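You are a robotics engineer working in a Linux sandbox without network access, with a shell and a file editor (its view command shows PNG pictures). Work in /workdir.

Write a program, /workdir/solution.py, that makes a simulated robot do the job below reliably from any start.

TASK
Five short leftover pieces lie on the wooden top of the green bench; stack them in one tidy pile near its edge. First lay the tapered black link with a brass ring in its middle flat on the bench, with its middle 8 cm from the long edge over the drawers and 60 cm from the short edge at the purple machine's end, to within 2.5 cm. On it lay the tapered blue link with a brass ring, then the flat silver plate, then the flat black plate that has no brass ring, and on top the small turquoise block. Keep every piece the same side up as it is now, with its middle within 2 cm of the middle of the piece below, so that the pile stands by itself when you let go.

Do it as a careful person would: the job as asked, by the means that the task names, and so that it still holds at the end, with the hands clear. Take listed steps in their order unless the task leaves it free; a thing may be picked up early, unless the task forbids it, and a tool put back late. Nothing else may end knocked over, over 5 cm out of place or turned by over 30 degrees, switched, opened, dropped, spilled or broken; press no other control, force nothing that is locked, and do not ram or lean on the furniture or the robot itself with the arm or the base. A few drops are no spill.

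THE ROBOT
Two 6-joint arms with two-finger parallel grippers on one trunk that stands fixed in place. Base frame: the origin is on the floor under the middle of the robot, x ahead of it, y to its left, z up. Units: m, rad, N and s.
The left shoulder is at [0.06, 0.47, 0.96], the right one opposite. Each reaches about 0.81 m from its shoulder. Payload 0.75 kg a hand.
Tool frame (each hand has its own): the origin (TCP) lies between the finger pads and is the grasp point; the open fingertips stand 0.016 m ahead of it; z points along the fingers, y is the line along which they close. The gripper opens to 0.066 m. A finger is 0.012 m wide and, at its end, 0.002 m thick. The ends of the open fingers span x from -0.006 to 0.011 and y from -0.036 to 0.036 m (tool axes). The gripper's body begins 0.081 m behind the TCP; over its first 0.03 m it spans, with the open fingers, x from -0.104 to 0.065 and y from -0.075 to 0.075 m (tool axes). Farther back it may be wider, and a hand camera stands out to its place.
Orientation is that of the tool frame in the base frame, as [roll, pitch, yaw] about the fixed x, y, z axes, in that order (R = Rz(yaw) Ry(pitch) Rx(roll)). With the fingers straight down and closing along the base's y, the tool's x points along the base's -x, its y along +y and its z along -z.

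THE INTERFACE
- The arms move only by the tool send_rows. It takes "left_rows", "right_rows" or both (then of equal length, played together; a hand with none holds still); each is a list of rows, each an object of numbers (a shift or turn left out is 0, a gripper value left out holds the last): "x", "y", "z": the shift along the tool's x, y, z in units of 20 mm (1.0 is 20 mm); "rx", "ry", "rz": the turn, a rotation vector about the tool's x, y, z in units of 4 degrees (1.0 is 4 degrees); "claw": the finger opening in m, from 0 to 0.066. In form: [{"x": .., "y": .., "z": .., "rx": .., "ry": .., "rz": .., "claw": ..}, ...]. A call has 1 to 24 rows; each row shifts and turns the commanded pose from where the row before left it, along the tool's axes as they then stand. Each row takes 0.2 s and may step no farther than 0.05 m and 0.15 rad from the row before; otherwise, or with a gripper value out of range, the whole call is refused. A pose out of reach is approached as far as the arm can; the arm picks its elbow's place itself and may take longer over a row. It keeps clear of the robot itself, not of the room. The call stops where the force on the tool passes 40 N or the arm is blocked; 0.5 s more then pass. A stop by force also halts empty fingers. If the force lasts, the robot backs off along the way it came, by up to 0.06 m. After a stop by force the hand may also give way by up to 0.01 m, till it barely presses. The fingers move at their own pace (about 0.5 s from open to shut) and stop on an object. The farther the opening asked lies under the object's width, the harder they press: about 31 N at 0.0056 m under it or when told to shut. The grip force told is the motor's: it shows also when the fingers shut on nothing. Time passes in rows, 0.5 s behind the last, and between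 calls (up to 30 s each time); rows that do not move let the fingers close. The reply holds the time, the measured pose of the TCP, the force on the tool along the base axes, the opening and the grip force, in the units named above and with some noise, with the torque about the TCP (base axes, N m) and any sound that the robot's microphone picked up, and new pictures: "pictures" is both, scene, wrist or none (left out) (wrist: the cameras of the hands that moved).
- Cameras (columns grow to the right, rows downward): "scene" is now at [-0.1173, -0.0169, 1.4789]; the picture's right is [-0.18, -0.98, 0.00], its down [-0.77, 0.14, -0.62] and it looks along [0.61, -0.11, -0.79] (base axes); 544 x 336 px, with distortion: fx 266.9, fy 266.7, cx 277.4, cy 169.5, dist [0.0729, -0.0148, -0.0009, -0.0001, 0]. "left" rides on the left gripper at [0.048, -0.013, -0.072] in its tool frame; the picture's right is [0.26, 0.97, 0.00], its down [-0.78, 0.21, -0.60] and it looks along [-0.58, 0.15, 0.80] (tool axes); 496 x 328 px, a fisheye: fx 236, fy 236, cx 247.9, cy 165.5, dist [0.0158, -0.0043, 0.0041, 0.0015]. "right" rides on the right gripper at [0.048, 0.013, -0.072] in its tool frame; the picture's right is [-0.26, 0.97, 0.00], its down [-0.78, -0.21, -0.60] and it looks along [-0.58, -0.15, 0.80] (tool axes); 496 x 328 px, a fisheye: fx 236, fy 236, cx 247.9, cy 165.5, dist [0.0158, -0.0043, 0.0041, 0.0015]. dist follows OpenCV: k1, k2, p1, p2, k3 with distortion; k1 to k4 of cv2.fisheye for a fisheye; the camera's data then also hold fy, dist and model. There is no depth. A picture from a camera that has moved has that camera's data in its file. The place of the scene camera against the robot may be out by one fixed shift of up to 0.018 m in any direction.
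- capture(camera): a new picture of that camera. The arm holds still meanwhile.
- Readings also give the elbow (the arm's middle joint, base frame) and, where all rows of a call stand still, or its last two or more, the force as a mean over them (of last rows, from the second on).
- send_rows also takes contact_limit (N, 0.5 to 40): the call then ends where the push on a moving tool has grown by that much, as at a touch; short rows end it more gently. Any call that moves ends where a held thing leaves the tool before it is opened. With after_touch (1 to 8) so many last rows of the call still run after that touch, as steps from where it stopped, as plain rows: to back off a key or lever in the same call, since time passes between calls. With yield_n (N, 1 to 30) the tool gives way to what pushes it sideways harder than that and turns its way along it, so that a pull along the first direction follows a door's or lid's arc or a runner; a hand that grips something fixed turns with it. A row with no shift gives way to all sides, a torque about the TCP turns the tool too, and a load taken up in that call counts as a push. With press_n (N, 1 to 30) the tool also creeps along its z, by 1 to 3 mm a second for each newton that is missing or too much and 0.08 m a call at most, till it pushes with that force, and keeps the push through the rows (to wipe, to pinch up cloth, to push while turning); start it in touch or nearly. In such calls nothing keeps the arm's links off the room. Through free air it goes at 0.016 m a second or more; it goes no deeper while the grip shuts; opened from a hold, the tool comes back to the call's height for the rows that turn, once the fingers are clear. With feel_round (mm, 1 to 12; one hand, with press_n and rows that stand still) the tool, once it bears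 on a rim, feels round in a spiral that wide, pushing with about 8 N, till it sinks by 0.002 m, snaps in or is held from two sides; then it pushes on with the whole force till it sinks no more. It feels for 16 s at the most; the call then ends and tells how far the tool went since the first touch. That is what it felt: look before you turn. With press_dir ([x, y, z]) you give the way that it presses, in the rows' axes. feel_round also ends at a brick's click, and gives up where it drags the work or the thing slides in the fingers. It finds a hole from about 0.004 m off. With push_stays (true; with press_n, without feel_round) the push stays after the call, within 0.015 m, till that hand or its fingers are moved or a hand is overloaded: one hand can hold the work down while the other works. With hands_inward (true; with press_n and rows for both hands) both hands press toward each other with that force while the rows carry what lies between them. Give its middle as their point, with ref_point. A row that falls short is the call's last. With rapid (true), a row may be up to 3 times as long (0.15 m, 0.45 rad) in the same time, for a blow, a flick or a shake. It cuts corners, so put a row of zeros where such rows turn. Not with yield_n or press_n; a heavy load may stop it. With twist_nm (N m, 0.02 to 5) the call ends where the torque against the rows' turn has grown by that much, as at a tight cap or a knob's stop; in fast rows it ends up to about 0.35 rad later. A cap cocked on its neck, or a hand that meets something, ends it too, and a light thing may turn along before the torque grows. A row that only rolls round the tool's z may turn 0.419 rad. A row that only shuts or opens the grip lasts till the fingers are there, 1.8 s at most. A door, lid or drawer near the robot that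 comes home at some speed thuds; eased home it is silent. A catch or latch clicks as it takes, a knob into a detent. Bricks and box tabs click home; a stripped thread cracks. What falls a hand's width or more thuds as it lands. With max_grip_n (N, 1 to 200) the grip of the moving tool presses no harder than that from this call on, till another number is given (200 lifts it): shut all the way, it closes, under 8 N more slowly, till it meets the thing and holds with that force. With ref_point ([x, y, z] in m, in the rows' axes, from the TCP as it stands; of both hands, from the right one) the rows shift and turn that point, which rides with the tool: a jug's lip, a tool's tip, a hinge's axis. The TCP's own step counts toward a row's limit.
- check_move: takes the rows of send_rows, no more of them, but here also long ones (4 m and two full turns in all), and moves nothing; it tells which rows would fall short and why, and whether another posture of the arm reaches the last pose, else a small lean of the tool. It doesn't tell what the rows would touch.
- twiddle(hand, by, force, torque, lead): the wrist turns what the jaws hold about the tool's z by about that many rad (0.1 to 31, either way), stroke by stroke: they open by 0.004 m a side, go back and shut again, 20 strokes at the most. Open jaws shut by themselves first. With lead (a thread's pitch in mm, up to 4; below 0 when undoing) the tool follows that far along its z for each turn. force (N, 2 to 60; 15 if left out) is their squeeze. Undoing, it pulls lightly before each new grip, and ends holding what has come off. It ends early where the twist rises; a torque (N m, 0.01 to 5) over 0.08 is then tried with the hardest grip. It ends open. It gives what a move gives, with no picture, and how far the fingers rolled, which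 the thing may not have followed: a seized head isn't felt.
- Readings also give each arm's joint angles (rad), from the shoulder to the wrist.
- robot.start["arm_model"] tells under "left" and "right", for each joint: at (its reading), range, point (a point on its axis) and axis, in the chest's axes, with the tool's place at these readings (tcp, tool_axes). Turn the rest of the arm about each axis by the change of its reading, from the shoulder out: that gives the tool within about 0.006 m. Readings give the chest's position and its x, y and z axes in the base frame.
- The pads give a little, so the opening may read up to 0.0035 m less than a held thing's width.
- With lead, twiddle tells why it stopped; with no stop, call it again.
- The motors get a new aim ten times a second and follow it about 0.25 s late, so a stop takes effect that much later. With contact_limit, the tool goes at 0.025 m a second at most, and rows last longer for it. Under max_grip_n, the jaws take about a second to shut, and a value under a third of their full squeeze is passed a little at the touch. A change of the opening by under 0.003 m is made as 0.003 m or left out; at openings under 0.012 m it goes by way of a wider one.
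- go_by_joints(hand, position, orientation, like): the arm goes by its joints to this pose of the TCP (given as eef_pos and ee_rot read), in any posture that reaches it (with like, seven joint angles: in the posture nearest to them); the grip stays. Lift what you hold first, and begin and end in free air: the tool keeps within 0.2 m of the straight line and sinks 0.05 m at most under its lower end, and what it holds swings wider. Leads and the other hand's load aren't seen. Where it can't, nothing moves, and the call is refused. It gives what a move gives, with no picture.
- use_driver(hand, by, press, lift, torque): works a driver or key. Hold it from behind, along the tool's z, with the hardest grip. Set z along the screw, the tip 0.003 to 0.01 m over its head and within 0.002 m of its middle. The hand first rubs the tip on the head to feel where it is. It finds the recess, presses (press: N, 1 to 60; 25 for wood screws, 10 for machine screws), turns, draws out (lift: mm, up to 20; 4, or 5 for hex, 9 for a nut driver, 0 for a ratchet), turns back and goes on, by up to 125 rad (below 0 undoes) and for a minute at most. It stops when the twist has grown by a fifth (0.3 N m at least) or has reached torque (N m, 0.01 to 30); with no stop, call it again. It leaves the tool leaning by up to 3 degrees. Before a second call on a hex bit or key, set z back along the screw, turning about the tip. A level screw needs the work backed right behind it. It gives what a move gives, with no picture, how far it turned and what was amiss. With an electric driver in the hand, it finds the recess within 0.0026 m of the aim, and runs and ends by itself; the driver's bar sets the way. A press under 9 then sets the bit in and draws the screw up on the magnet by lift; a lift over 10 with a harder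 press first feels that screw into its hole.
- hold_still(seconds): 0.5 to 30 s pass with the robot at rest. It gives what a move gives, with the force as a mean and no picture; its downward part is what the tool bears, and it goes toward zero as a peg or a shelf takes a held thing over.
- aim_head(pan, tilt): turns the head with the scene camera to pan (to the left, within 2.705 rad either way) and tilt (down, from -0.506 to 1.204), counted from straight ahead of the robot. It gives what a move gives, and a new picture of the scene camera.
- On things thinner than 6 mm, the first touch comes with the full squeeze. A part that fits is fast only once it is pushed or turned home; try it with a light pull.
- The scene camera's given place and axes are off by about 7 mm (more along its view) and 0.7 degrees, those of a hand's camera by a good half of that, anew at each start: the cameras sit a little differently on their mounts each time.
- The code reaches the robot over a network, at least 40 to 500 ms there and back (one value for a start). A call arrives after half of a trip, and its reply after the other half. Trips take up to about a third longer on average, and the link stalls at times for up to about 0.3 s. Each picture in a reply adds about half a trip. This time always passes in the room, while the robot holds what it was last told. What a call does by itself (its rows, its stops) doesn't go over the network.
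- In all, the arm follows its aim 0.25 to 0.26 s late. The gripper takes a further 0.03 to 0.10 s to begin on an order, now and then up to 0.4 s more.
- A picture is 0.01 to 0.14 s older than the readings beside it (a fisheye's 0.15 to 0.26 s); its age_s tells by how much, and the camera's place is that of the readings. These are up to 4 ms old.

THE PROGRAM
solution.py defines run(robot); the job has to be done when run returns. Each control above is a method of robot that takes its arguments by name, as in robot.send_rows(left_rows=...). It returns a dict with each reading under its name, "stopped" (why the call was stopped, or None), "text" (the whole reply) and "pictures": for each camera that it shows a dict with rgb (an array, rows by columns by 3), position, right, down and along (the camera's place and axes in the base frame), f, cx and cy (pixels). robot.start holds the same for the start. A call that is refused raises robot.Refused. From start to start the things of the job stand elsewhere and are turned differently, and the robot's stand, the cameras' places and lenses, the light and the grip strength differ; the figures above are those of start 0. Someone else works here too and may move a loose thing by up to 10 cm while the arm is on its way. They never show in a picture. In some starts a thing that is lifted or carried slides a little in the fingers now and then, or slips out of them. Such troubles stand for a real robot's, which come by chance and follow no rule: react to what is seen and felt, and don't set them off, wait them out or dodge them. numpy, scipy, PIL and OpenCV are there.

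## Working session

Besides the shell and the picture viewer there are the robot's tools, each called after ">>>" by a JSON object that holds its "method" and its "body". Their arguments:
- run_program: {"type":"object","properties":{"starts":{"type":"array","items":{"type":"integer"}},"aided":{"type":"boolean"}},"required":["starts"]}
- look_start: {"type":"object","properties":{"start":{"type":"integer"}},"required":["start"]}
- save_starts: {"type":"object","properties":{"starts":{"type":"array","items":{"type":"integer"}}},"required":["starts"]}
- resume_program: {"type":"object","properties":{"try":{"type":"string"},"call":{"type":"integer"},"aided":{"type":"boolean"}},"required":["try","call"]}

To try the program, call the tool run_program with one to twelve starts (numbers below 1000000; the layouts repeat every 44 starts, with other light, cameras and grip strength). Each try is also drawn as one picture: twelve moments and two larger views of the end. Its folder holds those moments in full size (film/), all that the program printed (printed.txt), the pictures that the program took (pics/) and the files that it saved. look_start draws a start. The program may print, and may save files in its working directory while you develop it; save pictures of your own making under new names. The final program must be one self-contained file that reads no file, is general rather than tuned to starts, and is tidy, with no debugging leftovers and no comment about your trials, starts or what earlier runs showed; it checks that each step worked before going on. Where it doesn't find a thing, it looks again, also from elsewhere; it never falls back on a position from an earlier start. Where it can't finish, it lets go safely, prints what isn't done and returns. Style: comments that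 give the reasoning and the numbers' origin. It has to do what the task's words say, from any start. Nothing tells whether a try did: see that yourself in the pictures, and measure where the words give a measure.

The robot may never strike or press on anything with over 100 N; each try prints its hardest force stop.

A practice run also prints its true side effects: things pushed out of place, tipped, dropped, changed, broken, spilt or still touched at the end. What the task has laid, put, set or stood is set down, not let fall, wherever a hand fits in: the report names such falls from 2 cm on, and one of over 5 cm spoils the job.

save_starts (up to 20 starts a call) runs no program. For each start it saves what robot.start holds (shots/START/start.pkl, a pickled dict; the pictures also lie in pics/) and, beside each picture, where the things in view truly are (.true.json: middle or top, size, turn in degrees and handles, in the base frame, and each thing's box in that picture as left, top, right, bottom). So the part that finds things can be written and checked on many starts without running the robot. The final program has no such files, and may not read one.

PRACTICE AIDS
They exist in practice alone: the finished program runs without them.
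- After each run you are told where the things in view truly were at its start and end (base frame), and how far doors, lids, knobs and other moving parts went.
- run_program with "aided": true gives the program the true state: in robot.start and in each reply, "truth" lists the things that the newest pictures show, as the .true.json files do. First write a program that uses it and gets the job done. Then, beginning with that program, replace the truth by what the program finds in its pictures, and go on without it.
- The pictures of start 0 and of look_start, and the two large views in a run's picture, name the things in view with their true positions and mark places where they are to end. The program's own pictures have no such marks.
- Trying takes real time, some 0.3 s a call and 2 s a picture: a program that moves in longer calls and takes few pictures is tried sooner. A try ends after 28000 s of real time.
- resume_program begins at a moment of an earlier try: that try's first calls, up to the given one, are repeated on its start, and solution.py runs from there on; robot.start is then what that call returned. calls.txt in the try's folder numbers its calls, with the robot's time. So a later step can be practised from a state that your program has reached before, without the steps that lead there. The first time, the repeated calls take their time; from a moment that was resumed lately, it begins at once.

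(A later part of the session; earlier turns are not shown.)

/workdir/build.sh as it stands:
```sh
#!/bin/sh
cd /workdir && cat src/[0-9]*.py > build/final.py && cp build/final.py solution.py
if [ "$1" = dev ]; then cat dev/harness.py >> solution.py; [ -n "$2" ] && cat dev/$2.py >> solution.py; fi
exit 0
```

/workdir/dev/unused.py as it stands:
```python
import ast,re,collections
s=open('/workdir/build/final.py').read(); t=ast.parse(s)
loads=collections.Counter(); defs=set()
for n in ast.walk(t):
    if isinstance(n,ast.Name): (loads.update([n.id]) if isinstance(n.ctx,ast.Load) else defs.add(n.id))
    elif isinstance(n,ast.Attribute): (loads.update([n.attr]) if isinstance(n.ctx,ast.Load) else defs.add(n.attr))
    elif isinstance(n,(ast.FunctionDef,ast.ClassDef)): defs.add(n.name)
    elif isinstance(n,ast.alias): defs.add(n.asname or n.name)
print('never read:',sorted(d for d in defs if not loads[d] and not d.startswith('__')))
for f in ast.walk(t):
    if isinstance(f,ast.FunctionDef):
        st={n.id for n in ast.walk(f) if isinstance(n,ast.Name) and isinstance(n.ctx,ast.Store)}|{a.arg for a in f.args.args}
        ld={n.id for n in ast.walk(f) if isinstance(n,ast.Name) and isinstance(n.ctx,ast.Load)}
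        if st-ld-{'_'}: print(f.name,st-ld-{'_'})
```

>>> {"method": "run_program", "body": {"starts": [104,179,183,178,180,181,182,185,186,189,191,192], "aided": true}}

```text
start 104: the program ran to its end; ended at 380 s after 214 calls; force stops 0; side effects: none; picture: runs/019_start104/film.png
truly, at the start (base frame, m): rocker link middle [0.481, -0.009, 0.908], turned 90.0 degrees; wheel bench middle [0.644, 0.2, 0.45], turned -90.0 degrees; rocker link middle [0.36, 0.15, 0.908], turned 90.0 degrees; brake adapter middle [0.415, -0.115, 0.905], turned 90.0 degrees; brake adapter middle [0.431, 0.302, 0.905], turned -180.0 degrees; hose block middle [0.584, 0.198, 0.91], turned 90.0 degrees; spoke threader crank middle [0.55, -0.553, 0.944], turned to 0.0 degrees (shut 0.0, open 360.0); spoke clamp jaw middle [0.522, -0.38, 0.965], slid to 0.0 (shut 0.0, open 0.034); spoke clamp lever middle [0.59, -0.38, 1.002], turned to 0.0 degrees (shut 0.0, open 60.0); gauge needle middle [0.722, 0.095, 1.07], turned to 135.0 degrees (shut 0.0, open 270.0); rotor feeler middle [0.714, 0.075, 0.995], slid to 0.0 (shut 0.0, open 0.02); spoke tension meter middle [0.4, 0.581, 0.91], turned -90.0 degrees
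truly, at the end (base frame, m): rocker link middle [0.381, -0.001, 0.908], turned 91.0 degrees; wheel bench middle [0.644, 0.2, 0.45], turned -90.0 degrees; rocker link middle [0.381, -0.003, 0.924], turned 91.0 degrees; brake adapter middle [0.384, 0.0, 0.937], turned 91.0 degrees; brake adapter middle [0.385, -0.002, 0.947], turned -89.0 degrees; hose block middle [0.386, -0.002, 0.962], turned 91.0 degrees; red spoke key middle [0.4, 0.7, 0.904], turned -70.0 degrees; spoke tension meter middle [0.4, 0.581, 0.91], turned -90.0 degrees; rim feeler middle [0.588, 0.78, 1.09], slid to 0.0 (shut 0.0, open 0.02); spoke threader crank middle [0.55, -0.553, 0.944], turned to 0.0 degrees (shut 0.0, open 360.0); thread rolling die middle [0.564, -0.454, 0.962], turned to 0.0 degrees (shut 0.0, open 360.0)
truly, parts that move: spoke threader crank turns from 0 (shut) to 360 (open) degrees: 0 at the start, 0 to 0 on the way, 0 at the end; spoke clamp jaw slides from 0 (shut) to 34 (open) mm: 0 at the start, 0 to 0 on the way, 0 at the end; spoke clamp lever turns from 0 (shut) to 60 (open) degrees: 0 at the start, 0 to 0 on the way, 0 at the end; gauge needle turns from 0 (shut) to 270 (open) degrees: 135 at the start, 135 to 135 on the way, 135 at the end; rotor feeler slides from 0 (shut) to 20 (open) mm: 0 at the start, 0 to 0 on the way, 0 at the end; rim feeler slides from 0 (shut) to 20 (open) mm: 0 at the start, 0 to 0 on the way, 0 at the end; thread rolling die turns from 0 (shut) to 360 (open) degrees: 0 at the start, 0 to 0 on the way, 0 at the end; rotor on the gauge turns from 0 (shut) to 360 (open) degrees: 0 at the start, 0 to 0 on the way, 0 at the end
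The pile stands.

start 179: the program ran to its end; ended at 501 s after 252 calls; force stops 0; side effects: none; picture: runs/019_start179/film.png
truly, at the start (base frame, m): rocker link middle [0.376, 0.011, 0.908], turned 90.0 degrees; wheel bench middle [0.594, 0.25, 0.45], turned -90.0 degrees; rocker link middle [0.412, 0.194, 0.908], turned 90.0 degrees; brake adapter middle [0.279, -0.225, 0.905], turned 90.0 degrees; brake adapter middle [0.378, 0.374, 0.905], turned -180.0 degrees; hose block middle [0.521, 0.062, 0.91], turned 90.0 degrees; gauge needle middle [0.672, 0.145, 1.07], turned to 135.0 degrees (shut 0.0, open 270.0); rotor feeler middle [0.664, 0.125, 0.995], slid to 0.0 (shut 0.0, open 0.02); spoke clamp jaw middle [0.472, -0.33, 0.965], slid to 0.0 (shut 0.0, open 0.034); spoke tension meter middle [0.35, 0.594, 0.91], turned -90.0 degrees; spoke clamp lever middle [0.54, -0.33, 1.002], turned to 0.0 degrees (shut 0.0, open 60.0); wheel bench upper right drawer middle [0.491, -0.114, 0.714], slid to 0.0 (shut 0.0, open 0.38); rag middle [0.68, -0.147, 0.903], its own corners [[0.749, -0.216, 0.906], [0.751, -0.079, 0.905], [0.613, -0.076, 0.903], [0.61, -0.215, 0.904]], 100% lying open
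truly, at the end (base frame, m): rocker link middle [0.332, 0.053, 0.908], turned 90.0 degrees; wheel bench middle [0.594, 0.25, 0.45], turned -90.0 degrees; rocker link middle [0.331, 0.053, 0.924], turned 90.0 degrees; brake adapter middle [0.332, 0.056, 0.937], turned 91.0 degrees; brake adapter middle [0.333, 0.057, 0.947], turned 90.0 degrees; hose block middle [0.336, 0.055, 0.962], turned 92.0 degrees; red spoke key middle [0.35, 0.75, 0.904], turned -70.0 degrees; spoke tension meter middle [0.35, 0.594, 0.91], turned -90.0 degrees; rim feeler middle [0.538, 0.83, 1.09], slid to 0.0 (shut 0.0, open 0.02); spoke threader crank middle [0.5, -0.503, 0.944], turned to 0.0 degrees (shut 0.0, open 360.0); thread rolling die middle [0.515, -0.404, 0.962], turned to 0.0 degrees (shut 0.0, open 360.0)
truly, parts that move: gauge needle turns from 0 (shut) to 270 (open) degrees: 135 at the start, 135 to 135 on the way, 135 at the end; rotor feeler slides from 0 (shut) to 20 (open) mm: 0 at the start, 0 to 0 on the way, 0 at the end; spoke clamp jaw slides from 0 (shut) to 34 (open) mm: 0 at the start, 0 to 0 on the way, 0 at the end; spoke clamp lever turns from 0 (shut) to 60 (open) degrees: 0 at the start, 0 to 0 on the way, 0 at the end; wheel bench upper right drawer slides from 0 (shut) to 380 (open) mm: 0 at the start, 0 to 0 on the way, 0 at the end; thread rolling die turns from 0 (shut) to 360 (open) degrees: 0 at the start, 0 to 0 on the way, 0 at the end; spoke threader crank turns from 0 (shut) to 360 (open) degrees: 0 at the start, 0 to 0 on the way, 0 at the end; rim feeler slides from 0 (shut) to 20 (open) mm: 0 at the start, 0 to 0 on the way, 0 at the end
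Setback: stopped in row 10 (left hand): the held thing left the tool; the commanded pose is now the measured one
Setback: stopped in row 5 (left hand): the held thing left the tool; the commanded pose is now the measured one
The pile stands.

start 183: the program ran to its end; ended at 432 s after 199 calls; force stops 0; side effects: none; picture: runs/019_start183/film.png
truly, at the start (base frame, m): rocker link middle [0.358, -0.151, 0.908], turned 90.0 degrees; wheel bench middle [0.594, 0.05, 0.45], turned -90.0 degrees; rocker link middle [0.303, 0.046, 0.908], turned 90.0 degrees; brake adapter middle [0.41, -0.274, 0.905], turned 90.0 degrees; brake adapter middle [0.471, 0.171, 0.905], turned -180.0 degrees; hose block middle [0.459, -0.131, 0.91], turned 90.0 degrees; rotor feeler middle [0.664, -0.075, 0.995], slid to 0.0 (shut 0.0, open 0.02); gauge needle middle [0.672, -0.055, 1.07], turned to 135.0 degrees (shut 0.0, open 270.0); spoke clamp jaw middle [0.472, -0.53, 0.965], slid to 0.0 (shut 0.0, open 0.034); spoke clamp lever middle [0.54, -0.53, 1.002], turned to 0.0 degrees (shut 0.0, open 60.0); rag middle [0.68, -0.347, 0.903], its own corners [[0.749, -0.417, 0.906], [0.751, -0.279, 0.905], [0.612, -0.276, 0.903], [0.61, -0.415, 0.904]], 100% lying open; wheel bench upper right drawer middle [0.491, -0.314, 0.714], slid to 0.0 (shut 0.0, open 0.38); rotor on the gauge middle [0.747, -0.133, 1.05], turned to 0.0 degrees (shut 0.0, open 360.0); spoke tension meter middle [0.35, 0.42, 0.91], turned -90.0 degrees
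truly, at the end (base frame, m): rocker link middle [0.332, -0.148, 0.908], turned 90.0 degrees; wheel bench middle [0.594, 0.05, 0.45], turned -90.0 degrees; rocker link middle [0.333, -0.145, 0.924], turned 90.0 degrees; brake adapter middle [0.332, -0.145, 0.937], turned 90.0 degrees; brake adapter middle [0.339, -0.143, 0.947], turned 90.0 degrees; hose block middle [0.34, -0.144, 0.962], turned 90.0 degrees; red spoke key middle [0.35, 0.55, 0.904], turned -70.0 degrees; rim feeler middle [0.538, 0.63, 1.09], slid to 0.0 (shut 0.0, open 0.02); spoke threader crank middle [0.5, -0.703, 0.944], turned to 0.0 degrees (shut 0.0, open 360.0); spoke clamp jaw middle [0.472, -0.53, 0.965], slid to 0.0 (shut 0.0, open 0.034); thread rolling die middle [0.514, -0.604, 0.962], turned to 0.0 degrees (shut 0.0, open 360.0); spoke clamp lever middle [0.54, -0.53, 1.002], turned to 0.0 degrees (shut 0.0, open 60.0); spoke tension meter middle [0.35, 0.42, 0.91], turned -90.0 degrees
truly, parts that move: rotor feeler slides from 0 (shut) to 20 (open) mm: 0 at the start, 0 to 0 on the way, 0 at the end; gauge needle turns from 0 (shut) to 270 (open) degrees: 135 at the start, 135 to 135 on the way, 135 at the end; spoke clamp jaw slides from 0 (shut) to 34 (open) mm: 0 at the start, 0 to 0 on the way, 0 at the end; spoke clamp lever turns from 0 (shut) to 60 (open) degrees: 0 at the start, 0 to 0 on the way, 0 at the end; wheel bench upper right drawer slides from 0 (shut) to 380 (open) mm: 0 at the start, 0 to 0 on the way, 0 at the end; rotor on the gauge turns from 0 (shut) to 360 (open) degrees: 0 at the start, 0 to 0 on the way, 0 at the end; spoke threader crank turns from 0 (shut) to 360 (open) degrees: 0 at the start, 0 to 0 on the way, 0 at the end; rim feeler slides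 from 0 (shut) to 20 (open) mm: 0 at the start, 0 to 0 on the way, 0 at the end
The pile stands.

start 178: the program ran to its end; ended at 613 s after 297 calls; force stops 0; side effects: none; picture: runs/019_start178/film.png
truly, at the start (base frame, m): rocker link middle [0.419, 0.106, 0.908], turned 90.0 degrees; wheel bench middle [0.644, 0.25, 0.45], turned -90.0 degrees; rocker link middle [0.457, 0.305, 0.908], turned 90.0 degrees; brake adapter middle [0.47, -0.175, 0.905], turned 90.0 degrees; brake adapter middle [0.474, 0.397, 0.905], turned -180.0 degrees; hose block middle [0.551, 0.114, 0.91], turned 90.0 degrees; spoke clamp jaw middle [0.522, -0.33, 0.965], slid to 0.0 (shut 0.0, open 0.034); spoke tension meter middle [0.4, 0.598, 0.91], turned -90.0 degrees; spoke clamp lever middle [0.59, -0.33, 1.002], turned to 0.0 degrees (shut 0.0, open 60.0); wheel bench upper right drawer middle [0.541, -0.114, 0.714], slid to 0.0 (shut 0.0, open 0.38)
truly, at the end (base frame, m): rocker link middle [0.381, 0.051, 0.908], turned 90.0 degrees; wheel bench middle [0.644, 0.25, 0.45], turned -90.0 degrees; rocker link middle [0.381, 0.048, 0.924], turned 90.0 degrees; brake adapter middle [0.382, 0.051, 0.937], turned 90.0 degrees; brake adapter middle [0.382, 0.05, 0.947], turned -90.0 degrees; hose block middle [0.381, 0.049, 0.962], turned 90.0 degrees; red spoke key middle [0.4, 0.75, 0.904], turned -70.0 degrees; spoke tension meter middle [0.4, 0.598, 0.91], turned -90.0 degrees; rim feeler middle [0.588, 0.83, 1.09], slid to 0.0 (shut 0.0, open 0.02); spoke threader crank middle [0.55, -0.503, 0.944], turned to 0.0 degrees (shut 0.0, open 360.0)
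truly, parts that move: spoke clamp jaw slides from 0 (shut) to 34 (open) mm: 0 at the start, 0 to 0 on the way, 0 at the end; spoke clamp lever turns from 0 (shut) to 60 (open) degrees: 0 at the start, 0 to 0 on the way, 0 at the end; wheel bench upper right drawer slides from 0 (shut) to 380 (open) mm: 0 at the start, 0 to 0 on the way, 0 at the end; spoke threader crank turns from 0 (shut) to 360 (open) degrees: 0 at the start, 0 to 0 on the way, 0 at the end; thread rolling die turns from 0 (shut) to 360 (open) degrees: 0 at the start, 0 to 0 on the way, 0 at the end; rim feeler slides from 0 (shut) to 20 (open) mm: 0 at the start, 0 to 0 on the way, 0 at the end; rotor feeler slides from 0 (shut) to 20 (open) mm: 0 at the start, 0 to 0 on the way, 0 at the end; rotor on the gauge turns from 0 (shut) to 360 (open) degrees: 0 at the start, 0 to 0 on the way, 0 at the end
Setback: stopped in row 16 (left hand): the held thing left the tool; the commanded pose is now the measured one
The pile stands.

start 180: the program ran to its end; ended at 474 s after 239 calls; force stops 0; side effects: none; picture: runs/019_start180/film.png
truly, at the start (base frame, m): rocker link middle [0.467, -0.035, 0.908], turned 90.0 degrees; wheel bench middle [0.644, 0.25, 0.45], turned -90.0 degrees; rocker link middle [0.384, 0.186, 0.908], turned 90.0 degrees; brake adapter middle [0.468, -0.141, 0.905], turned 90.0 degrees; brake adapter middle [0.553, 0.193, 0.905], turned -180.0 degrees; hose block middle [0.511, 0.096, 0.91], turned 90.0 degrees; spoke clamp jaw middle [0.522, -0.33, 0.965], slid to 0.0 (shut 0.0, open 0.034)
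truly, at the end (base frame, m): rocker link middle [0.388, 0.051, 0.908], turned 90.0 degrees; wheel bench middle [0.644, 0.25, 0.45], turned -90.0 degrees; rocker link middle [0.388, 0.048, 0.924], turned 89.0 degrees; brake adapter middle [0.39, 0.049, 0.937], turned 89.0 degrees; brake adapter middle [0.39, 0.049, 0.947], turned 90.0 degrees; hose block middle [0.393, 0.048, 0.962], turned 88.0 degrees; red spoke key middle [0.4, 0.75, 0.904], turned -70.0 degrees; spoke tension meter middle [0.466, 0.55, 0.91], turned -90.0 degrees; rim feeler middle [0.588, 0.83, 1.09], slid to 0.0 (shut 0.0, open 0.02); spoke threader crank middle [0.55, -0.503, 0.944], turned to 0.0 degrees (shut 0.0, open 360.0)
truly, parts that move: spoke clamp jaw slides from 0 (shut) to 34 (open) mm: 0 at the start, 0 to 0 on the way, 0 at the end; thread rolling die turns from 0 (shut) to 360 (open) degrees: 0 at the start, 0 to 0 on the way, 0 at the end; spoke threader crank turns from 0 (shut) to 360 (open) degrees: 0 at the start, 0 to 0 on the way, 0 at the end; rim feeler slides from 0 (shut) to 20 (open) mm: 0 at the start, 0 to 0 on the way, 0 at the end; spoke clamp lever turns from 0 (shut) to 60 (open) degrees: 0 at the start, 0 to 0 on the way, 0 at the end; rotor feeler slides from 0 (shut) to 20 (open) mm: 0 at the start, 0 to 0 on the way, 0 at the end; rotor on the gauge turns from 0 (shut) to 360 (open) degrees: 0 at the start, 0 to 0 on the way, 0 at the end; wheel bench upper right drawer slides from 0 (shut) to 380 (open) mm: 0 at the start, 0 to 0 on the way, 0 at the end
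The pile stands.

start 181: the program ran to its end; ended at 560 s after 290 calls; force stops 0; side effects: none; picture: runs/019_start181/film.png
truly, at the start (base frame, m): rocker link middle [0.484, 0.04, 0.908], turned 90.0 degrees; wheel bench middle [0.694, 0.3, 0.45], turned -90.0 degrees; rocker link middle [0.413, 0.225, 0.908], turned 90.0 degrees; brake adapter middle [0.536, -0.135, 0.905], turned 90.0 degrees; brake adapter middle [0.531, 0.295, 0.905], turned -180.0 degrees; hose block middle [0.549, 0.166, 0.91], turned 90.0 degrees; spoke clamp jaw middle [0.572, -0.28, 0.965], slid to 0.0 (shut 0.0, open 0.034); spoke clamp lever middle [0.64, -0.28, 1.002], turned to 0.0 degrees (shut 0.0, open 60.0)
truly, at the end (base frame, m): rocker link middle [0.434, 0.098, 0.908], turned 91.0 degrees; wheel bench middle [0.694, 0.3, 0.45], turned -90.0 degrees; rocker link middle [0.434, 0.096, 0.924], turned 91.0 degrees; brake adapter middle [0.437, 0.091, 0.937], turned 92.0 degrees; brake adapter middle [0.438, 0.091, 0.947], turned 93.0 degrees; hose block middle [0.44, 0.089, 0.962], turned 90.0 degrees; spoke tension meter middle [0.45, 0.647, 0.91], turned -90.0 degrees; red spoke key middle [0.45, 0.8, 0.904], turned -70.0 degrees
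truly, parts that move: spoke clamp jaw slides from 0 (shut) to 34 (open) mm: 0 at the start, 0 to 0 on the way, 0 at the end; spoke clamp lever turns from 0 (shut) to 60 (open) degrees: 0 at the start, 0 to 0 on the way, 0 at the end; spoke threader crank turns from 0 (shut) to 360 (open) degrees: 0 at the start, 0 to 0 on the way, 0 at the end; rotor feeler slides from 0 (shut) to 20 (open) mm: 0 at the start, 0 to 0 on the way, 0 at the end; rotor on the gauge turns from 0 (shut) to 360 (open) degrees: 0 at the start, 0 to 0 on the way, 0 at the end; wheel bench upper right drawer slides from 0 (shut) to 380 (open) mm: 0 at the start, 0 to 0 on the way, 0 at the end; wheel bench lower right drawer slides from 0 (shut) to 380 (open) mm: 0 at the start, 0 to 0 on the way, 0 at the end; thread rolling die turns from 0 (shut) to 360 (open) degrees: 0 at the start, 0 to 0 on the way, 0 at the end
Setback: the silver plate isn't where it was
The pile stands.

start 182: the program ran to its end; ended at 424 s after 230 calls; force stops 0; side effects: none; picture: runs/019_start182/film.png
truly, at the start (base frame, m): rocker link middle [0.378, 0.015, 0.908], turned 90.0 degrees; wheel bench middle [0.694, 0.3, 0.45], turned -90.0 degrees; rocker link middle [0.479, 0.262, 0.908], turned 90.0 degrees; brake adapter middle [0.51, -0.122, 0.905], turned 90.0 degrees; brake adapter middle [0.408, 0.285, 0.905], turned -180.0 degrees; hose block middle [0.618, 0.091, 0.91], turned 90.0 degrees; spoke tension meter middle [0.45, 0.656, 0.91], turned -90.0 degrees; spoke clamp jaw middle [0.572, -0.28, 0.965], slid to 0.0 (shut 0.0, open 0.034); rotor feeler middle [0.764, 0.175, 0.995], slid to 0.0 (shut 0.0, open 0.02); spoke clamp lever middle [0.64, -0.28, 1.002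], turned to 0.0 degrees (shut 0.0, open 60.0)
truly, at the end (base frame, m): rocker link middle [0.433, 0.098, 0.908], turned 90.0 degrees; wheel bench middle [0.694, 0.3, 0.45], turned -90.0 degrees; rocker link middle [0.433, 0.098, 0.924], turned 90.0 degrees; brake adapter middle [0.434, 0.101, 0.937], turned 89.0 degrees; brake adapter middle [0.433, 0.101, 0.947], turned 89.0 degrees; hose block middle [0.433, 0.101, 0.962], turned 88.0 degrees; spoke tension meter middle [0.45, 0.656, 0.91], turned -90.0 degrees; red spoke key middle [0.45, 0.8, 0.904], turned -70.0 degrees; rim feeler middle [0.638, 0.88, 1.09], slid to 0.0 (shut 0.0, open 0.02)
truly, parts that move: spoke clamp jaw slides from 0 (shut) to 34 (open) mm: 0 at the start, 0 to 0 on the way, 0 at the end; rotor feeler slides from 0 (shut) to 20 (open) mm: 0 at the start, 0 to 0 on the way, 0 at the end; spoke clamp lever turns from 0 (shut) to 60 (open) degrees: 0 at the start, 0 to 0 on the way, 0 at the end; spoke threader crank turns from 0 (shut) to 360 (open) degrees: 0 at the start, 0 to 0 on the way, 0 at the end; rim feeler slides from 0 (shut) to 20 (open) mm: 0 at the start, 0 to 0 on the way, 0 at the end; wheel bench upper right drawer slides from 0 (shut) to 380 (open) mm: 0 at the start, 0 to 0 on the way, 0 at the end; wheel bench lower right drawer slides from 0 (shut) to 380 (open) mm: 0 at the start, 0 to 0 on the way, 0 at the end; thread rolling die turns from 0 (shut) to 360 (open) degrees: 0 at the start, 0 to 0 on the way, 0 at the end
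The pile stands.

start 185: the program ran to its end; ended at 461 s after 238 calls; force stops 0; side effects: none; picture: runs/019_start185/film.png
truly, at the start (base frame, m): rocker link middle [0.357, -0.068, 0.908], turned 90.0 degrees; wheel bench middle [0.594, 0.15, 0.45], turned -90.0 degrees; rocker link middle [0.472, 0.155, 0.908], turned 90.0 degrees; brake adapter middle [0.434, -0.275, 0.905], turned 90.0 degrees; brake adapter middle [0.474, 0.067, 0.905], turned -180.0 degrees; hose block middle [0.574, -0.112, 0.91], turned 90.0 degrees; gauge needle middle [0.672, 0.045, 1.07], turned to 135.0 degrees (shut 0.0, open 270.0); rotor feeler middle [0.664, 0.025, 0.995], slid to 0.0 (shut 0.0, open 0.02); spoke clamp jaw middle [0.472, -0.43, 0.965], slid to 0.0 (shut 0.0, open 0.034); spoke tension meter middle [0.402, 0.45, 0.91], turned -90.0 degrees; spoke clamp lever middle [0.54, -0.43, 1.002], turned to 0.0 degrees (shut 0.0, open 60.0)
truly, at the end (base frame, m): rocker link middle [0.333, -0.046, 0.908], turned 89.0 degrees; wheel bench middle [0.594, 0.15, 0.45], turned -90.0 degrees; rocker link middle [0.334, -0.047, 0.924], turned 89.0 degrees; brake adapter middle [0.33, -0.044, 0.937], turned 90.0 degrees; brake adapter middle [0.327, -0.046, 0.947], turned 90.0 degrees; hose block middle [0.328, -0.048, 0.962], turned 90.0 degrees; red spoke key middle [0.35, 0.65, 0.904], turned -70.0 degrees; spoke threader crank middle [0.5, -0.603, 0.944], turned to 0.0 degrees (shut 0.0, open 360.0); spoke tension meter middle [0.402, 0.45, 0.91], turned -90.0 degrees; thread rolling die middle [0.514, -0.504, 0.962], turned to 0.0 degrees (shut 0.0, open 360.0); spoke clamp jaw middle [0.472, -0.43, 0.965], slid to 0.0 (shut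 0.0, open 0.034); spoke clamp lever middle [0.54, -0.43, 1.002], turned to 0.0 degrees (shut 0.0, open 60.0)
truly, parts that move: gauge needle turns from 0 (shut) to 270 (open) degrees: 135 at the start, 135 to 135 on the way, 135 at the end; rotor feeler slides from 0 (shut) to 20 (open) mm: 0 at the start, 0 to 0 on the way, 0 at the end; spoke clamp jaw slides from 0 (shut) to 34 (open) mm: 0 at the start, 0 to 0 on the way, 0 at the end; spoke clamp lever turns from 0 (shut) to 60 (open) degrees: 0 at the start, 0 to 0 on the way, 0 at the end; spoke threader crank turns from 0 (shut) to 360 (open) degrees: 0 at the start, 0 to 0 on the way, 0 at the end; thread rolling die turns from 0 (shut) to 360 (open) degrees: 0 at the start, 0 to 0 on the way, 0 at the end; rim feeler slides from 0 (shut) to 20 (open) mm: 0 at the start, 0 to 0 on the way, 0 at the end; rotor on the gauge turns from 0 (shut) to 360 (open) degrees: 0 at the start, 0 to 0 on the way, 0 at the end
The pile stands.

start 186: the program ran to its end; ended at 442 s after 242 calls; force stops 0; side effects: none; picture: runs/019_start186/film.png
truly, at the start (base frame, m): rocker link middle [0.385, 0.13, 0.908], turned 90.0 degrees; wheel bench middle [0.644, 0.3, 0.45], turned -90.0 degrees; rocker link middle [0.478, 0.336, 0.908], turned 90.0 degrees; brake adapter middle [0.389, -0.086, 0.905], turned 90.0 degrees; brake adapter middle [0.428, 0.464, 0.905], turned -180.0 degrees; hose block middle [0.578, 0.117, 0.91], turned 90.0 degrees; spoke threader crank middle [0.55, -0.453, 0.944], turned to 0.0 degrees (shut 0.0, open 360.0); thread rolling die middle [0.564, -0.354, 0.962], turned to 0.0 degrees (shut 0.0, open 360.0); spoke clamp jaw middle [0.522, -0.28, 0.965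], slid to 0.0 (shut 0.0, open 0.034); spoke clamp lever middle [0.59, -0.28, 1.002], turned to 0.0 degrees (shut 0.0, open 60.0); spoke tension meter middle [0.4, 0.661, 0.91], turned -90.0 degrees; rotor feeler middle [0.714, 0.175, 0.995], slid to 0.0 (shut 0.0, open 0.02)
truly, at the end (base frame, m): rocker link middle [0.382, 0.098, 0.908], turned 90.0 degrees; wheel bench middle [0.644, 0.3, 0.45], turned -90.0 degrees; rocker link middle [0.382, 0.098, 0.924], turned 90.0 degrees; brake adapter middle [0.382, 0.101, 0.937], turned 90.0 degrees; brake adapter middle [0.383, 0.101, 0.947], turned -90.0 degrees; hose block middle [0.381, 0.106, 0.962], turned 89.0 degrees; spoke tension meter middle [0.4, 0.661, 0.91], turned -90.0 degrees; red spoke key middle [0.4, 0.8, 0.904], turned -70.0 degrees; rim feeler middle [0.588, 0.88, 1.09], slid to 0.0 (shut 0.0, open 0.02); spoke threader crank middle [0.55, -0.453, 0.944], turned to 0.0 degrees (shut 0.0, open 360.0)
truly, parts that move: spoke threader crank turns from 0 (shut) to 360 (open) degrees: 0 at the start, 0 to 0 on the way, 0 at the end; thread rolling die turns from 0 (shut) to 360 (open) degrees: 0 at the start, 0 to 0 on the way, 0 at the end; spoke clamp jaw slides from 0 (shut) to 34 (open) mm: 0 at the start, 0 to 0 on the way, 0 at the end; spoke clamp lever turns from 0 (shut) to 60 (open) degrees: 0 at the start, 0 to 0 on the way, 0 at the end; rotor feeler slides from 0 (shut) to 20 (open) mm: 0 at the start, 0 to 0 on the way, 0 at the end; wheel in the truing stand turns from 0 (shut) to 360 (open) degrees: 0 at the start, 0 to 0 on the way, 0 at the end; gauge needle turns from 0 (shut) to 270 (open) degrees: 135 at the start, 135 to 135 on the way, 135 at the end; rim feeler slides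 from 0 (shut) to 20 (open) mm: 0 at the start, 0 to 0 on the way, 0 at the end
Setback: the blue link isn't where it was
Setback: stopped in row 8 (left hand): the held thing left the tool; the commanded pose is now the measured one
The pile stands.

start 189: the program ran to its end; ended at 410 s after 234 calls; force stops 0; side effects: none; picture: runs/019_start189/film.png
truly, at the start (base frame, m): rocker link middle [0.451, -0.07, 0.908], turned 90.0 degrees; wheel bench middle [0.594, 0.15, 0.45], turned -90.0 degrees; rocker link middle [0.386, 0.129, 0.908], turned 90.0 degrees; brake adapter middle [0.364, -0.316, 0.905], turned 90.0 degrees; brake adapter middle [0.476, 0.235, 0.905], turned -180.0 degrees; hose block middle [0.528, -0.112, 0.91], turned 90.0 degrees; spoke clamp jaw middle [0.472, -0.43, 0.965], slid to 0.0 (shut 0.0, open 0.034); spoke clamp lever middle [0.54, -0.43, 1.002], turned to 0.0 degrees (shut 0.0, open 60.0); gauge needle middle [0.672, 0.045, 1.07], turned to 135.0 degrees (shut 0.0, open 270.0); rotor feeler middle [0.664, 0.025, 0.995], slid to 0.0 (shut 0.0, open 0.02); thread rolling die middle [0.514, -0.504, 0.962], turned to 0.0 degrees (shut 0.0, open 360.0); spoke tension meter middle [0.456, 0.45, 0.91], turned -90.0 degrees; rag middle [0.68, -0.247, 0.903], its own corners [[0.749, -0.317, 0.906], [0.751, -0.179, 0.905], [0.612, -0.176, 0.903], [0.61, -0.315, 0.904]], 100% lying open; wheel bench upper right drawer middle [0.491, -0.214, 0.714], slid to 0.0 (shut 0.0, open 0.38)
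truly, at the end (base frame, m): rocker link middle [0.332, -0.046, 0.908], turned 90.0 degrees; wheel bench middle [0.594, 0.15, 0.45], turned -90.0 degrees; rocker link middle [0.332, -0.049, 0.924], turned 90.0 degrees; brake adapter middle [0.333, -0.046, 0.937], turned 90.0 degrees; brake adapter middle [0.332, -0.048, 0.947], turned 90.0 degrees; hose block middle [0.332, -0.046, 0.962], turned 91.0 degrees; red spoke key middle [0.35, 0.65, 0.904], turned -70.0 degrees; rim feeler middle [0.538, 0.73, 1.09], slid to 0.0 (shut 0.0, open 0.02); spoke threader crank middle [0.5, -0.603, 0.944], turned to 0.0 degrees (shut 0.0, open 360.0); thread rolling die middle [0.514, -0.504, 0.962], turned to 0.0 degrees (shut 0.0, open 360.0); spoke clamp jaw middle [0.472, -0.43, 0.965], slid to 0.0 (shut 0.0, open 0.034); spoke tension meter middle [0.456, 0.45, 0.91], turned -90.0 degrees; spoke clamp lever middle [0.54, -0.43, 1.002], turned to 0.0 degrees (shut 0.0, open 60.0)
truly, parts that move: spoke clamp jaw slides from 0 (shut) to 34 (open) mm: 0 at the start, 0 to 0 on the way, 0 at the end; spoke clamp lever turns from 0 (shut) to 60 (open) degrees: 0 at the start, 0 to 0 on the way, 0 at the end; gauge needle turns from 0 (shut) to 270 (open) degrees: 135 at the start, 135 to 135 on the way, 135 at the end; rotor feeler slides from 0 (shut) to 20 (open) mm: 0 at the start, 0 to 0 on the way, 0 at the end; thread rolling die turns from 0 (shut) to 360 (open) degrees: 0 at the start, 0 to 0 on the way, 0 at the end; wheel bench upper right drawer slides from 0 (shut) to 380 (open) mm: 0 at the start, 0 to 0 on the way, 0 at the end; rim feeler slides from 0 (shut) to 20 (open) mm: 0 at the start, 0 to 0 on the way, 0 at the end; spoke threader crank turns from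 0 (shut) to 360 (open) degrees: 0 at the start, 0 to 0 on the way, 0 at the end
Setback: the black plate isn't where it was
The pile stands.

start 191: the program ran to its end; ended at 604 s after 282 calls; force stops 0; side effects: none; picture: runs/019_start191/film.png
truly, at the start (base frame, m): rocker link middle [0.3, -0.083, 0.908], turned 90.0 degrees; wheel bench middle [0.594, 0.25, 0.45], turned -90.0 degrees; rocker link middle [0.282, 0.214, 0.908], turned 90.0 degrees; brake adapter middle [0.351, -0.234, 0.905], turned 90.0 degrees; brake adapter middle [0.501, 0.241, 0.905], turned -180.0 degrees; hose block middle [0.572, 0.096, 0.91], turned 90.0 degrees; spoke clamp jaw middle [0.472, -0.33, 0.965], slid to 0.0 (shut 0.0, open 0.034); gauge needle middle [0.672, 0.145, 1.07], turned to 135.0 degrees (shut 0.0, open 270.0); rotor feeler middle [0.664, 0.125, 0.995], slid to 0.0 (shut 0.0, open 0.02); spoke clamp lever middle [0.54, -0.33, 1.002], turned to 0.0 degrees (shut 0.0, open 60.0); thread rolling die middle [0.514, -0.404, 0.962], turned to 0.0 degrees (shut 0.0, open 360.0); wheel bench upper right drawer middle [0.491, -0.114, 0.714], slid to 0.0 (shut 0.0, open 0.38); spoke tension meter middle [0.423, 0.55, 0.91], turned -90.0 degrees; rag middle [0.68, -0.147, 0.903], its own corners [[0.749, -0.217, 0.906], [0.751, -0.079, 0.905], [0.612, -0.076, 0.903], [0.61, -0.215, 0.904]], 100% lying open; rotor on the gauge middle [0.747, 0.067, 1.05], turned to 0.0 degrees (shut 0.0, open 360.0)
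truly, at the end (base frame, m): rocker link middle [0.333, 0.049, 0.908], turned 90.0 degrees; wheel bench middle [0.594, 0.25, 0.45], turned -90.0 degrees; rocker link middle [0.335, 0.049, 0.924], turned 90.0 degrees; brake adapter middle [0.335, 0.049, 0.937], turned 89.0 degrees; brake adapter middle [0.334, 0.048, 0.947], turned -91.0 degrees; hose block middle [0.335, 0.046, 0.962], turned 90.0 degrees; red spoke key middle [0.35, 0.75, 0.904], turned -70.0 degrees; spoke tension meter middle [0.423, 0.55, 0.91], turned -90.0 degrees; rim feeler middle [0.538, 0.83, 1.09], slid to 0.0 (shut 0.0, open 0.02); spoke threader crank middle [0.5, -0.503, 0.944], turned to 0.0 degrees (shut 0.0, open 360.0); thread rolling die middle [0.514, -0.404, 0.962], turned to 0.0 degrees (shut 0.0, open 360.0)
truly, parts that move: spoke clamp jaw slides from 0 (shut) to 34 (open) mm: 0 at the start, 0 to 0 on the way, 0 at the end; gauge needle turns from 0 (shut) to 270 (open) degrees: 135 at the start, 135 to 135 on the way, 135 at the end; rotor feeler slides from 0 (shut) to 20 (open) mm: 0 at the start, 0 to 0 on the way, 0 at the end; spoke clamp lever turns from 0 (shut) to 60 (open) degrees: 0 at the start, 0 to 0 on the way, 0 at the end; thread rolling die turns from 0 (shut) to 360 (open) degrees: 0 at the start, 0 to 0 on the way, 0 at the end; wheel bench upper right drawer slides from 0 (shut) to 380 (open) mm: 0 at the start, 0 to 0 on the way, 0 at the end; rotor on the gauge turns from 0 (shut) to 360 (open) degrees: 0 at the start, 0 to 0 on the way, 0 at the end; rim feeler slides from 0 (shut) to 20 (open) mm: 0 at the start, 0 to 0 on the way, 0 at the end
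Setback: the blue link isn't where it was
Setback: stopped in row 6 (left hand): the held thing left the tool; the commanded pose is now the measured one
Setback: stopped in row 6 (left hand): the held thing left the tool; the commanded pose is now the measured one
The pile stands.

start 192: the program ran to its end; ended at 468 s after 237 calls; force stops 0; side effects: none; picture: runs/019_start192/film.png
truly, at the start (base frame, m): rocker link middle [0.481, -0.009, 0.908], turned 90.0 degrees; wheel bench middle [0.644, 0.2, 0.45], turned -90.0 degrees; rocker link middle [0.36, 0.15, 0.908], turned 90.0 degrees; brake adapter middle [0.415, -0.115, 0.905], turned 90.0 degrees; brake adapter middle [0.431, 0.302, 0.905], turned -180.0 degrees; hose block middle [0.584, 0.198, 0.91], turned 90.0 degrees; spoke threader crank middle [0.55, -0.553, 0.944], turned to 0.0 degrees (shut 0.0, open 360.0); thread rolling die middle [0.564, -0.454, 0.962], turned to 0.0 degrees (shut 0.0, open 360.0); spoke clamp jaw middle [0.522, -0.38, 0.965], slid to 0.0 (shut 0.0, open 0.034); spoke clamp lever middle [0.59, -0.38, 1.002], turned to 0.0 degrees (shut 0.0, open 60.0); gauge needle middle [0.722, 0.095, 1.07], turned to 135.0 degrees (shut 0.0, open 270.0); rotor feeler middle [0.714, 0.075, 0.995], slid to 0.0 (shut 0.0, open 0.02)
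truly, at the end (base frame, m): rocker link middle [0.384, 0.003, 0.908], turned 89.0 degrees; wheel bench middle [0.644, 0.2, 0.45], turned -90.0 degrees; rocker link middle [0.386, 0.001, 0.924], turned 90.0 degrees; brake adapter middle [0.387, 0.001, 0.937], turned 90.0 degrees; brake adapter middle [0.388, 0.001, 0.947], turned 89.0 degrees; hose block middle [0.388, -0.002, 0.962], turned 89.0 degrees; red spoke key middle [0.4, 0.7, 0.904], turned -70.0 degrees; spoke tension meter middle [0.4, 0.581, 0.91], turned -90.0 degrees; rim feeler middle [0.588, 0.78, 1.09], slid to 0.0 (shut 0.0, open 0.02); spoke threader crank middle [0.55, -0.553, 0.944], turned to 0.0 degrees (shut 0.0, open 360.0); thread rolling die middle [0.564, -0.454, 0.962], turned to 0.0 degrees (shut 0.0, open 360.0)
truly, parts that move: spoke threader crank turns from 0 (shut) to 360 (open) degrees: 0 at the start, 0 to 0 on the way, 0 at the end; thread rolling die turns from 0 (shut) to 360 (open) degrees: 0 at the start, 0 to 0 on the way, 0 at the end; spoke clamp jaw slides from 0 (shut) to 34 (open) mm: 0 at the start, 0 to 0 on the way, 0 at the end; spoke clamp lever turns from 0 (shut) to 60 (open) degrees: 0 at the start, 0 to 0 on the way, 0 at the end; gauge needle turns from 0 (shut) to 270 (open) degrees: 135 at the start, 135 to 135 on the way, 135 at the end; rotor feeler slides from 0 (shut) to 20 (open) mm: 0 at the start, 0 to 0 on the way, 0 at the end; rim feeler slides from 0 (shut) to 20 (open) mm: 0 at the start, 0 to 0 on the way, 0 at the end; rotor on the gauge turns from 0 (shut) to 360 (open) degrees: 0 at the start, 0 to 0 on the way, 0 at the end
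Setback: stopped in row 5 (left hand): the held thing left the tool; the commanded pose is now the measured one
The pile stands.
```

```bash
cd /workdir && export PYTHONPATH=$PYTHONPATH:dev && python dev/unused.py; ./build.sh && cmp solution.py build/final.py && wc solution.py && grep -n -i -E "truth|harness|open\(|pickle|debug|TODO" solution.py | head; python -m pyflakes solution.py 2>/dev/null | head
```

```text
never read: ['_', 'run']
 1642 10336 83107 solution.py
```

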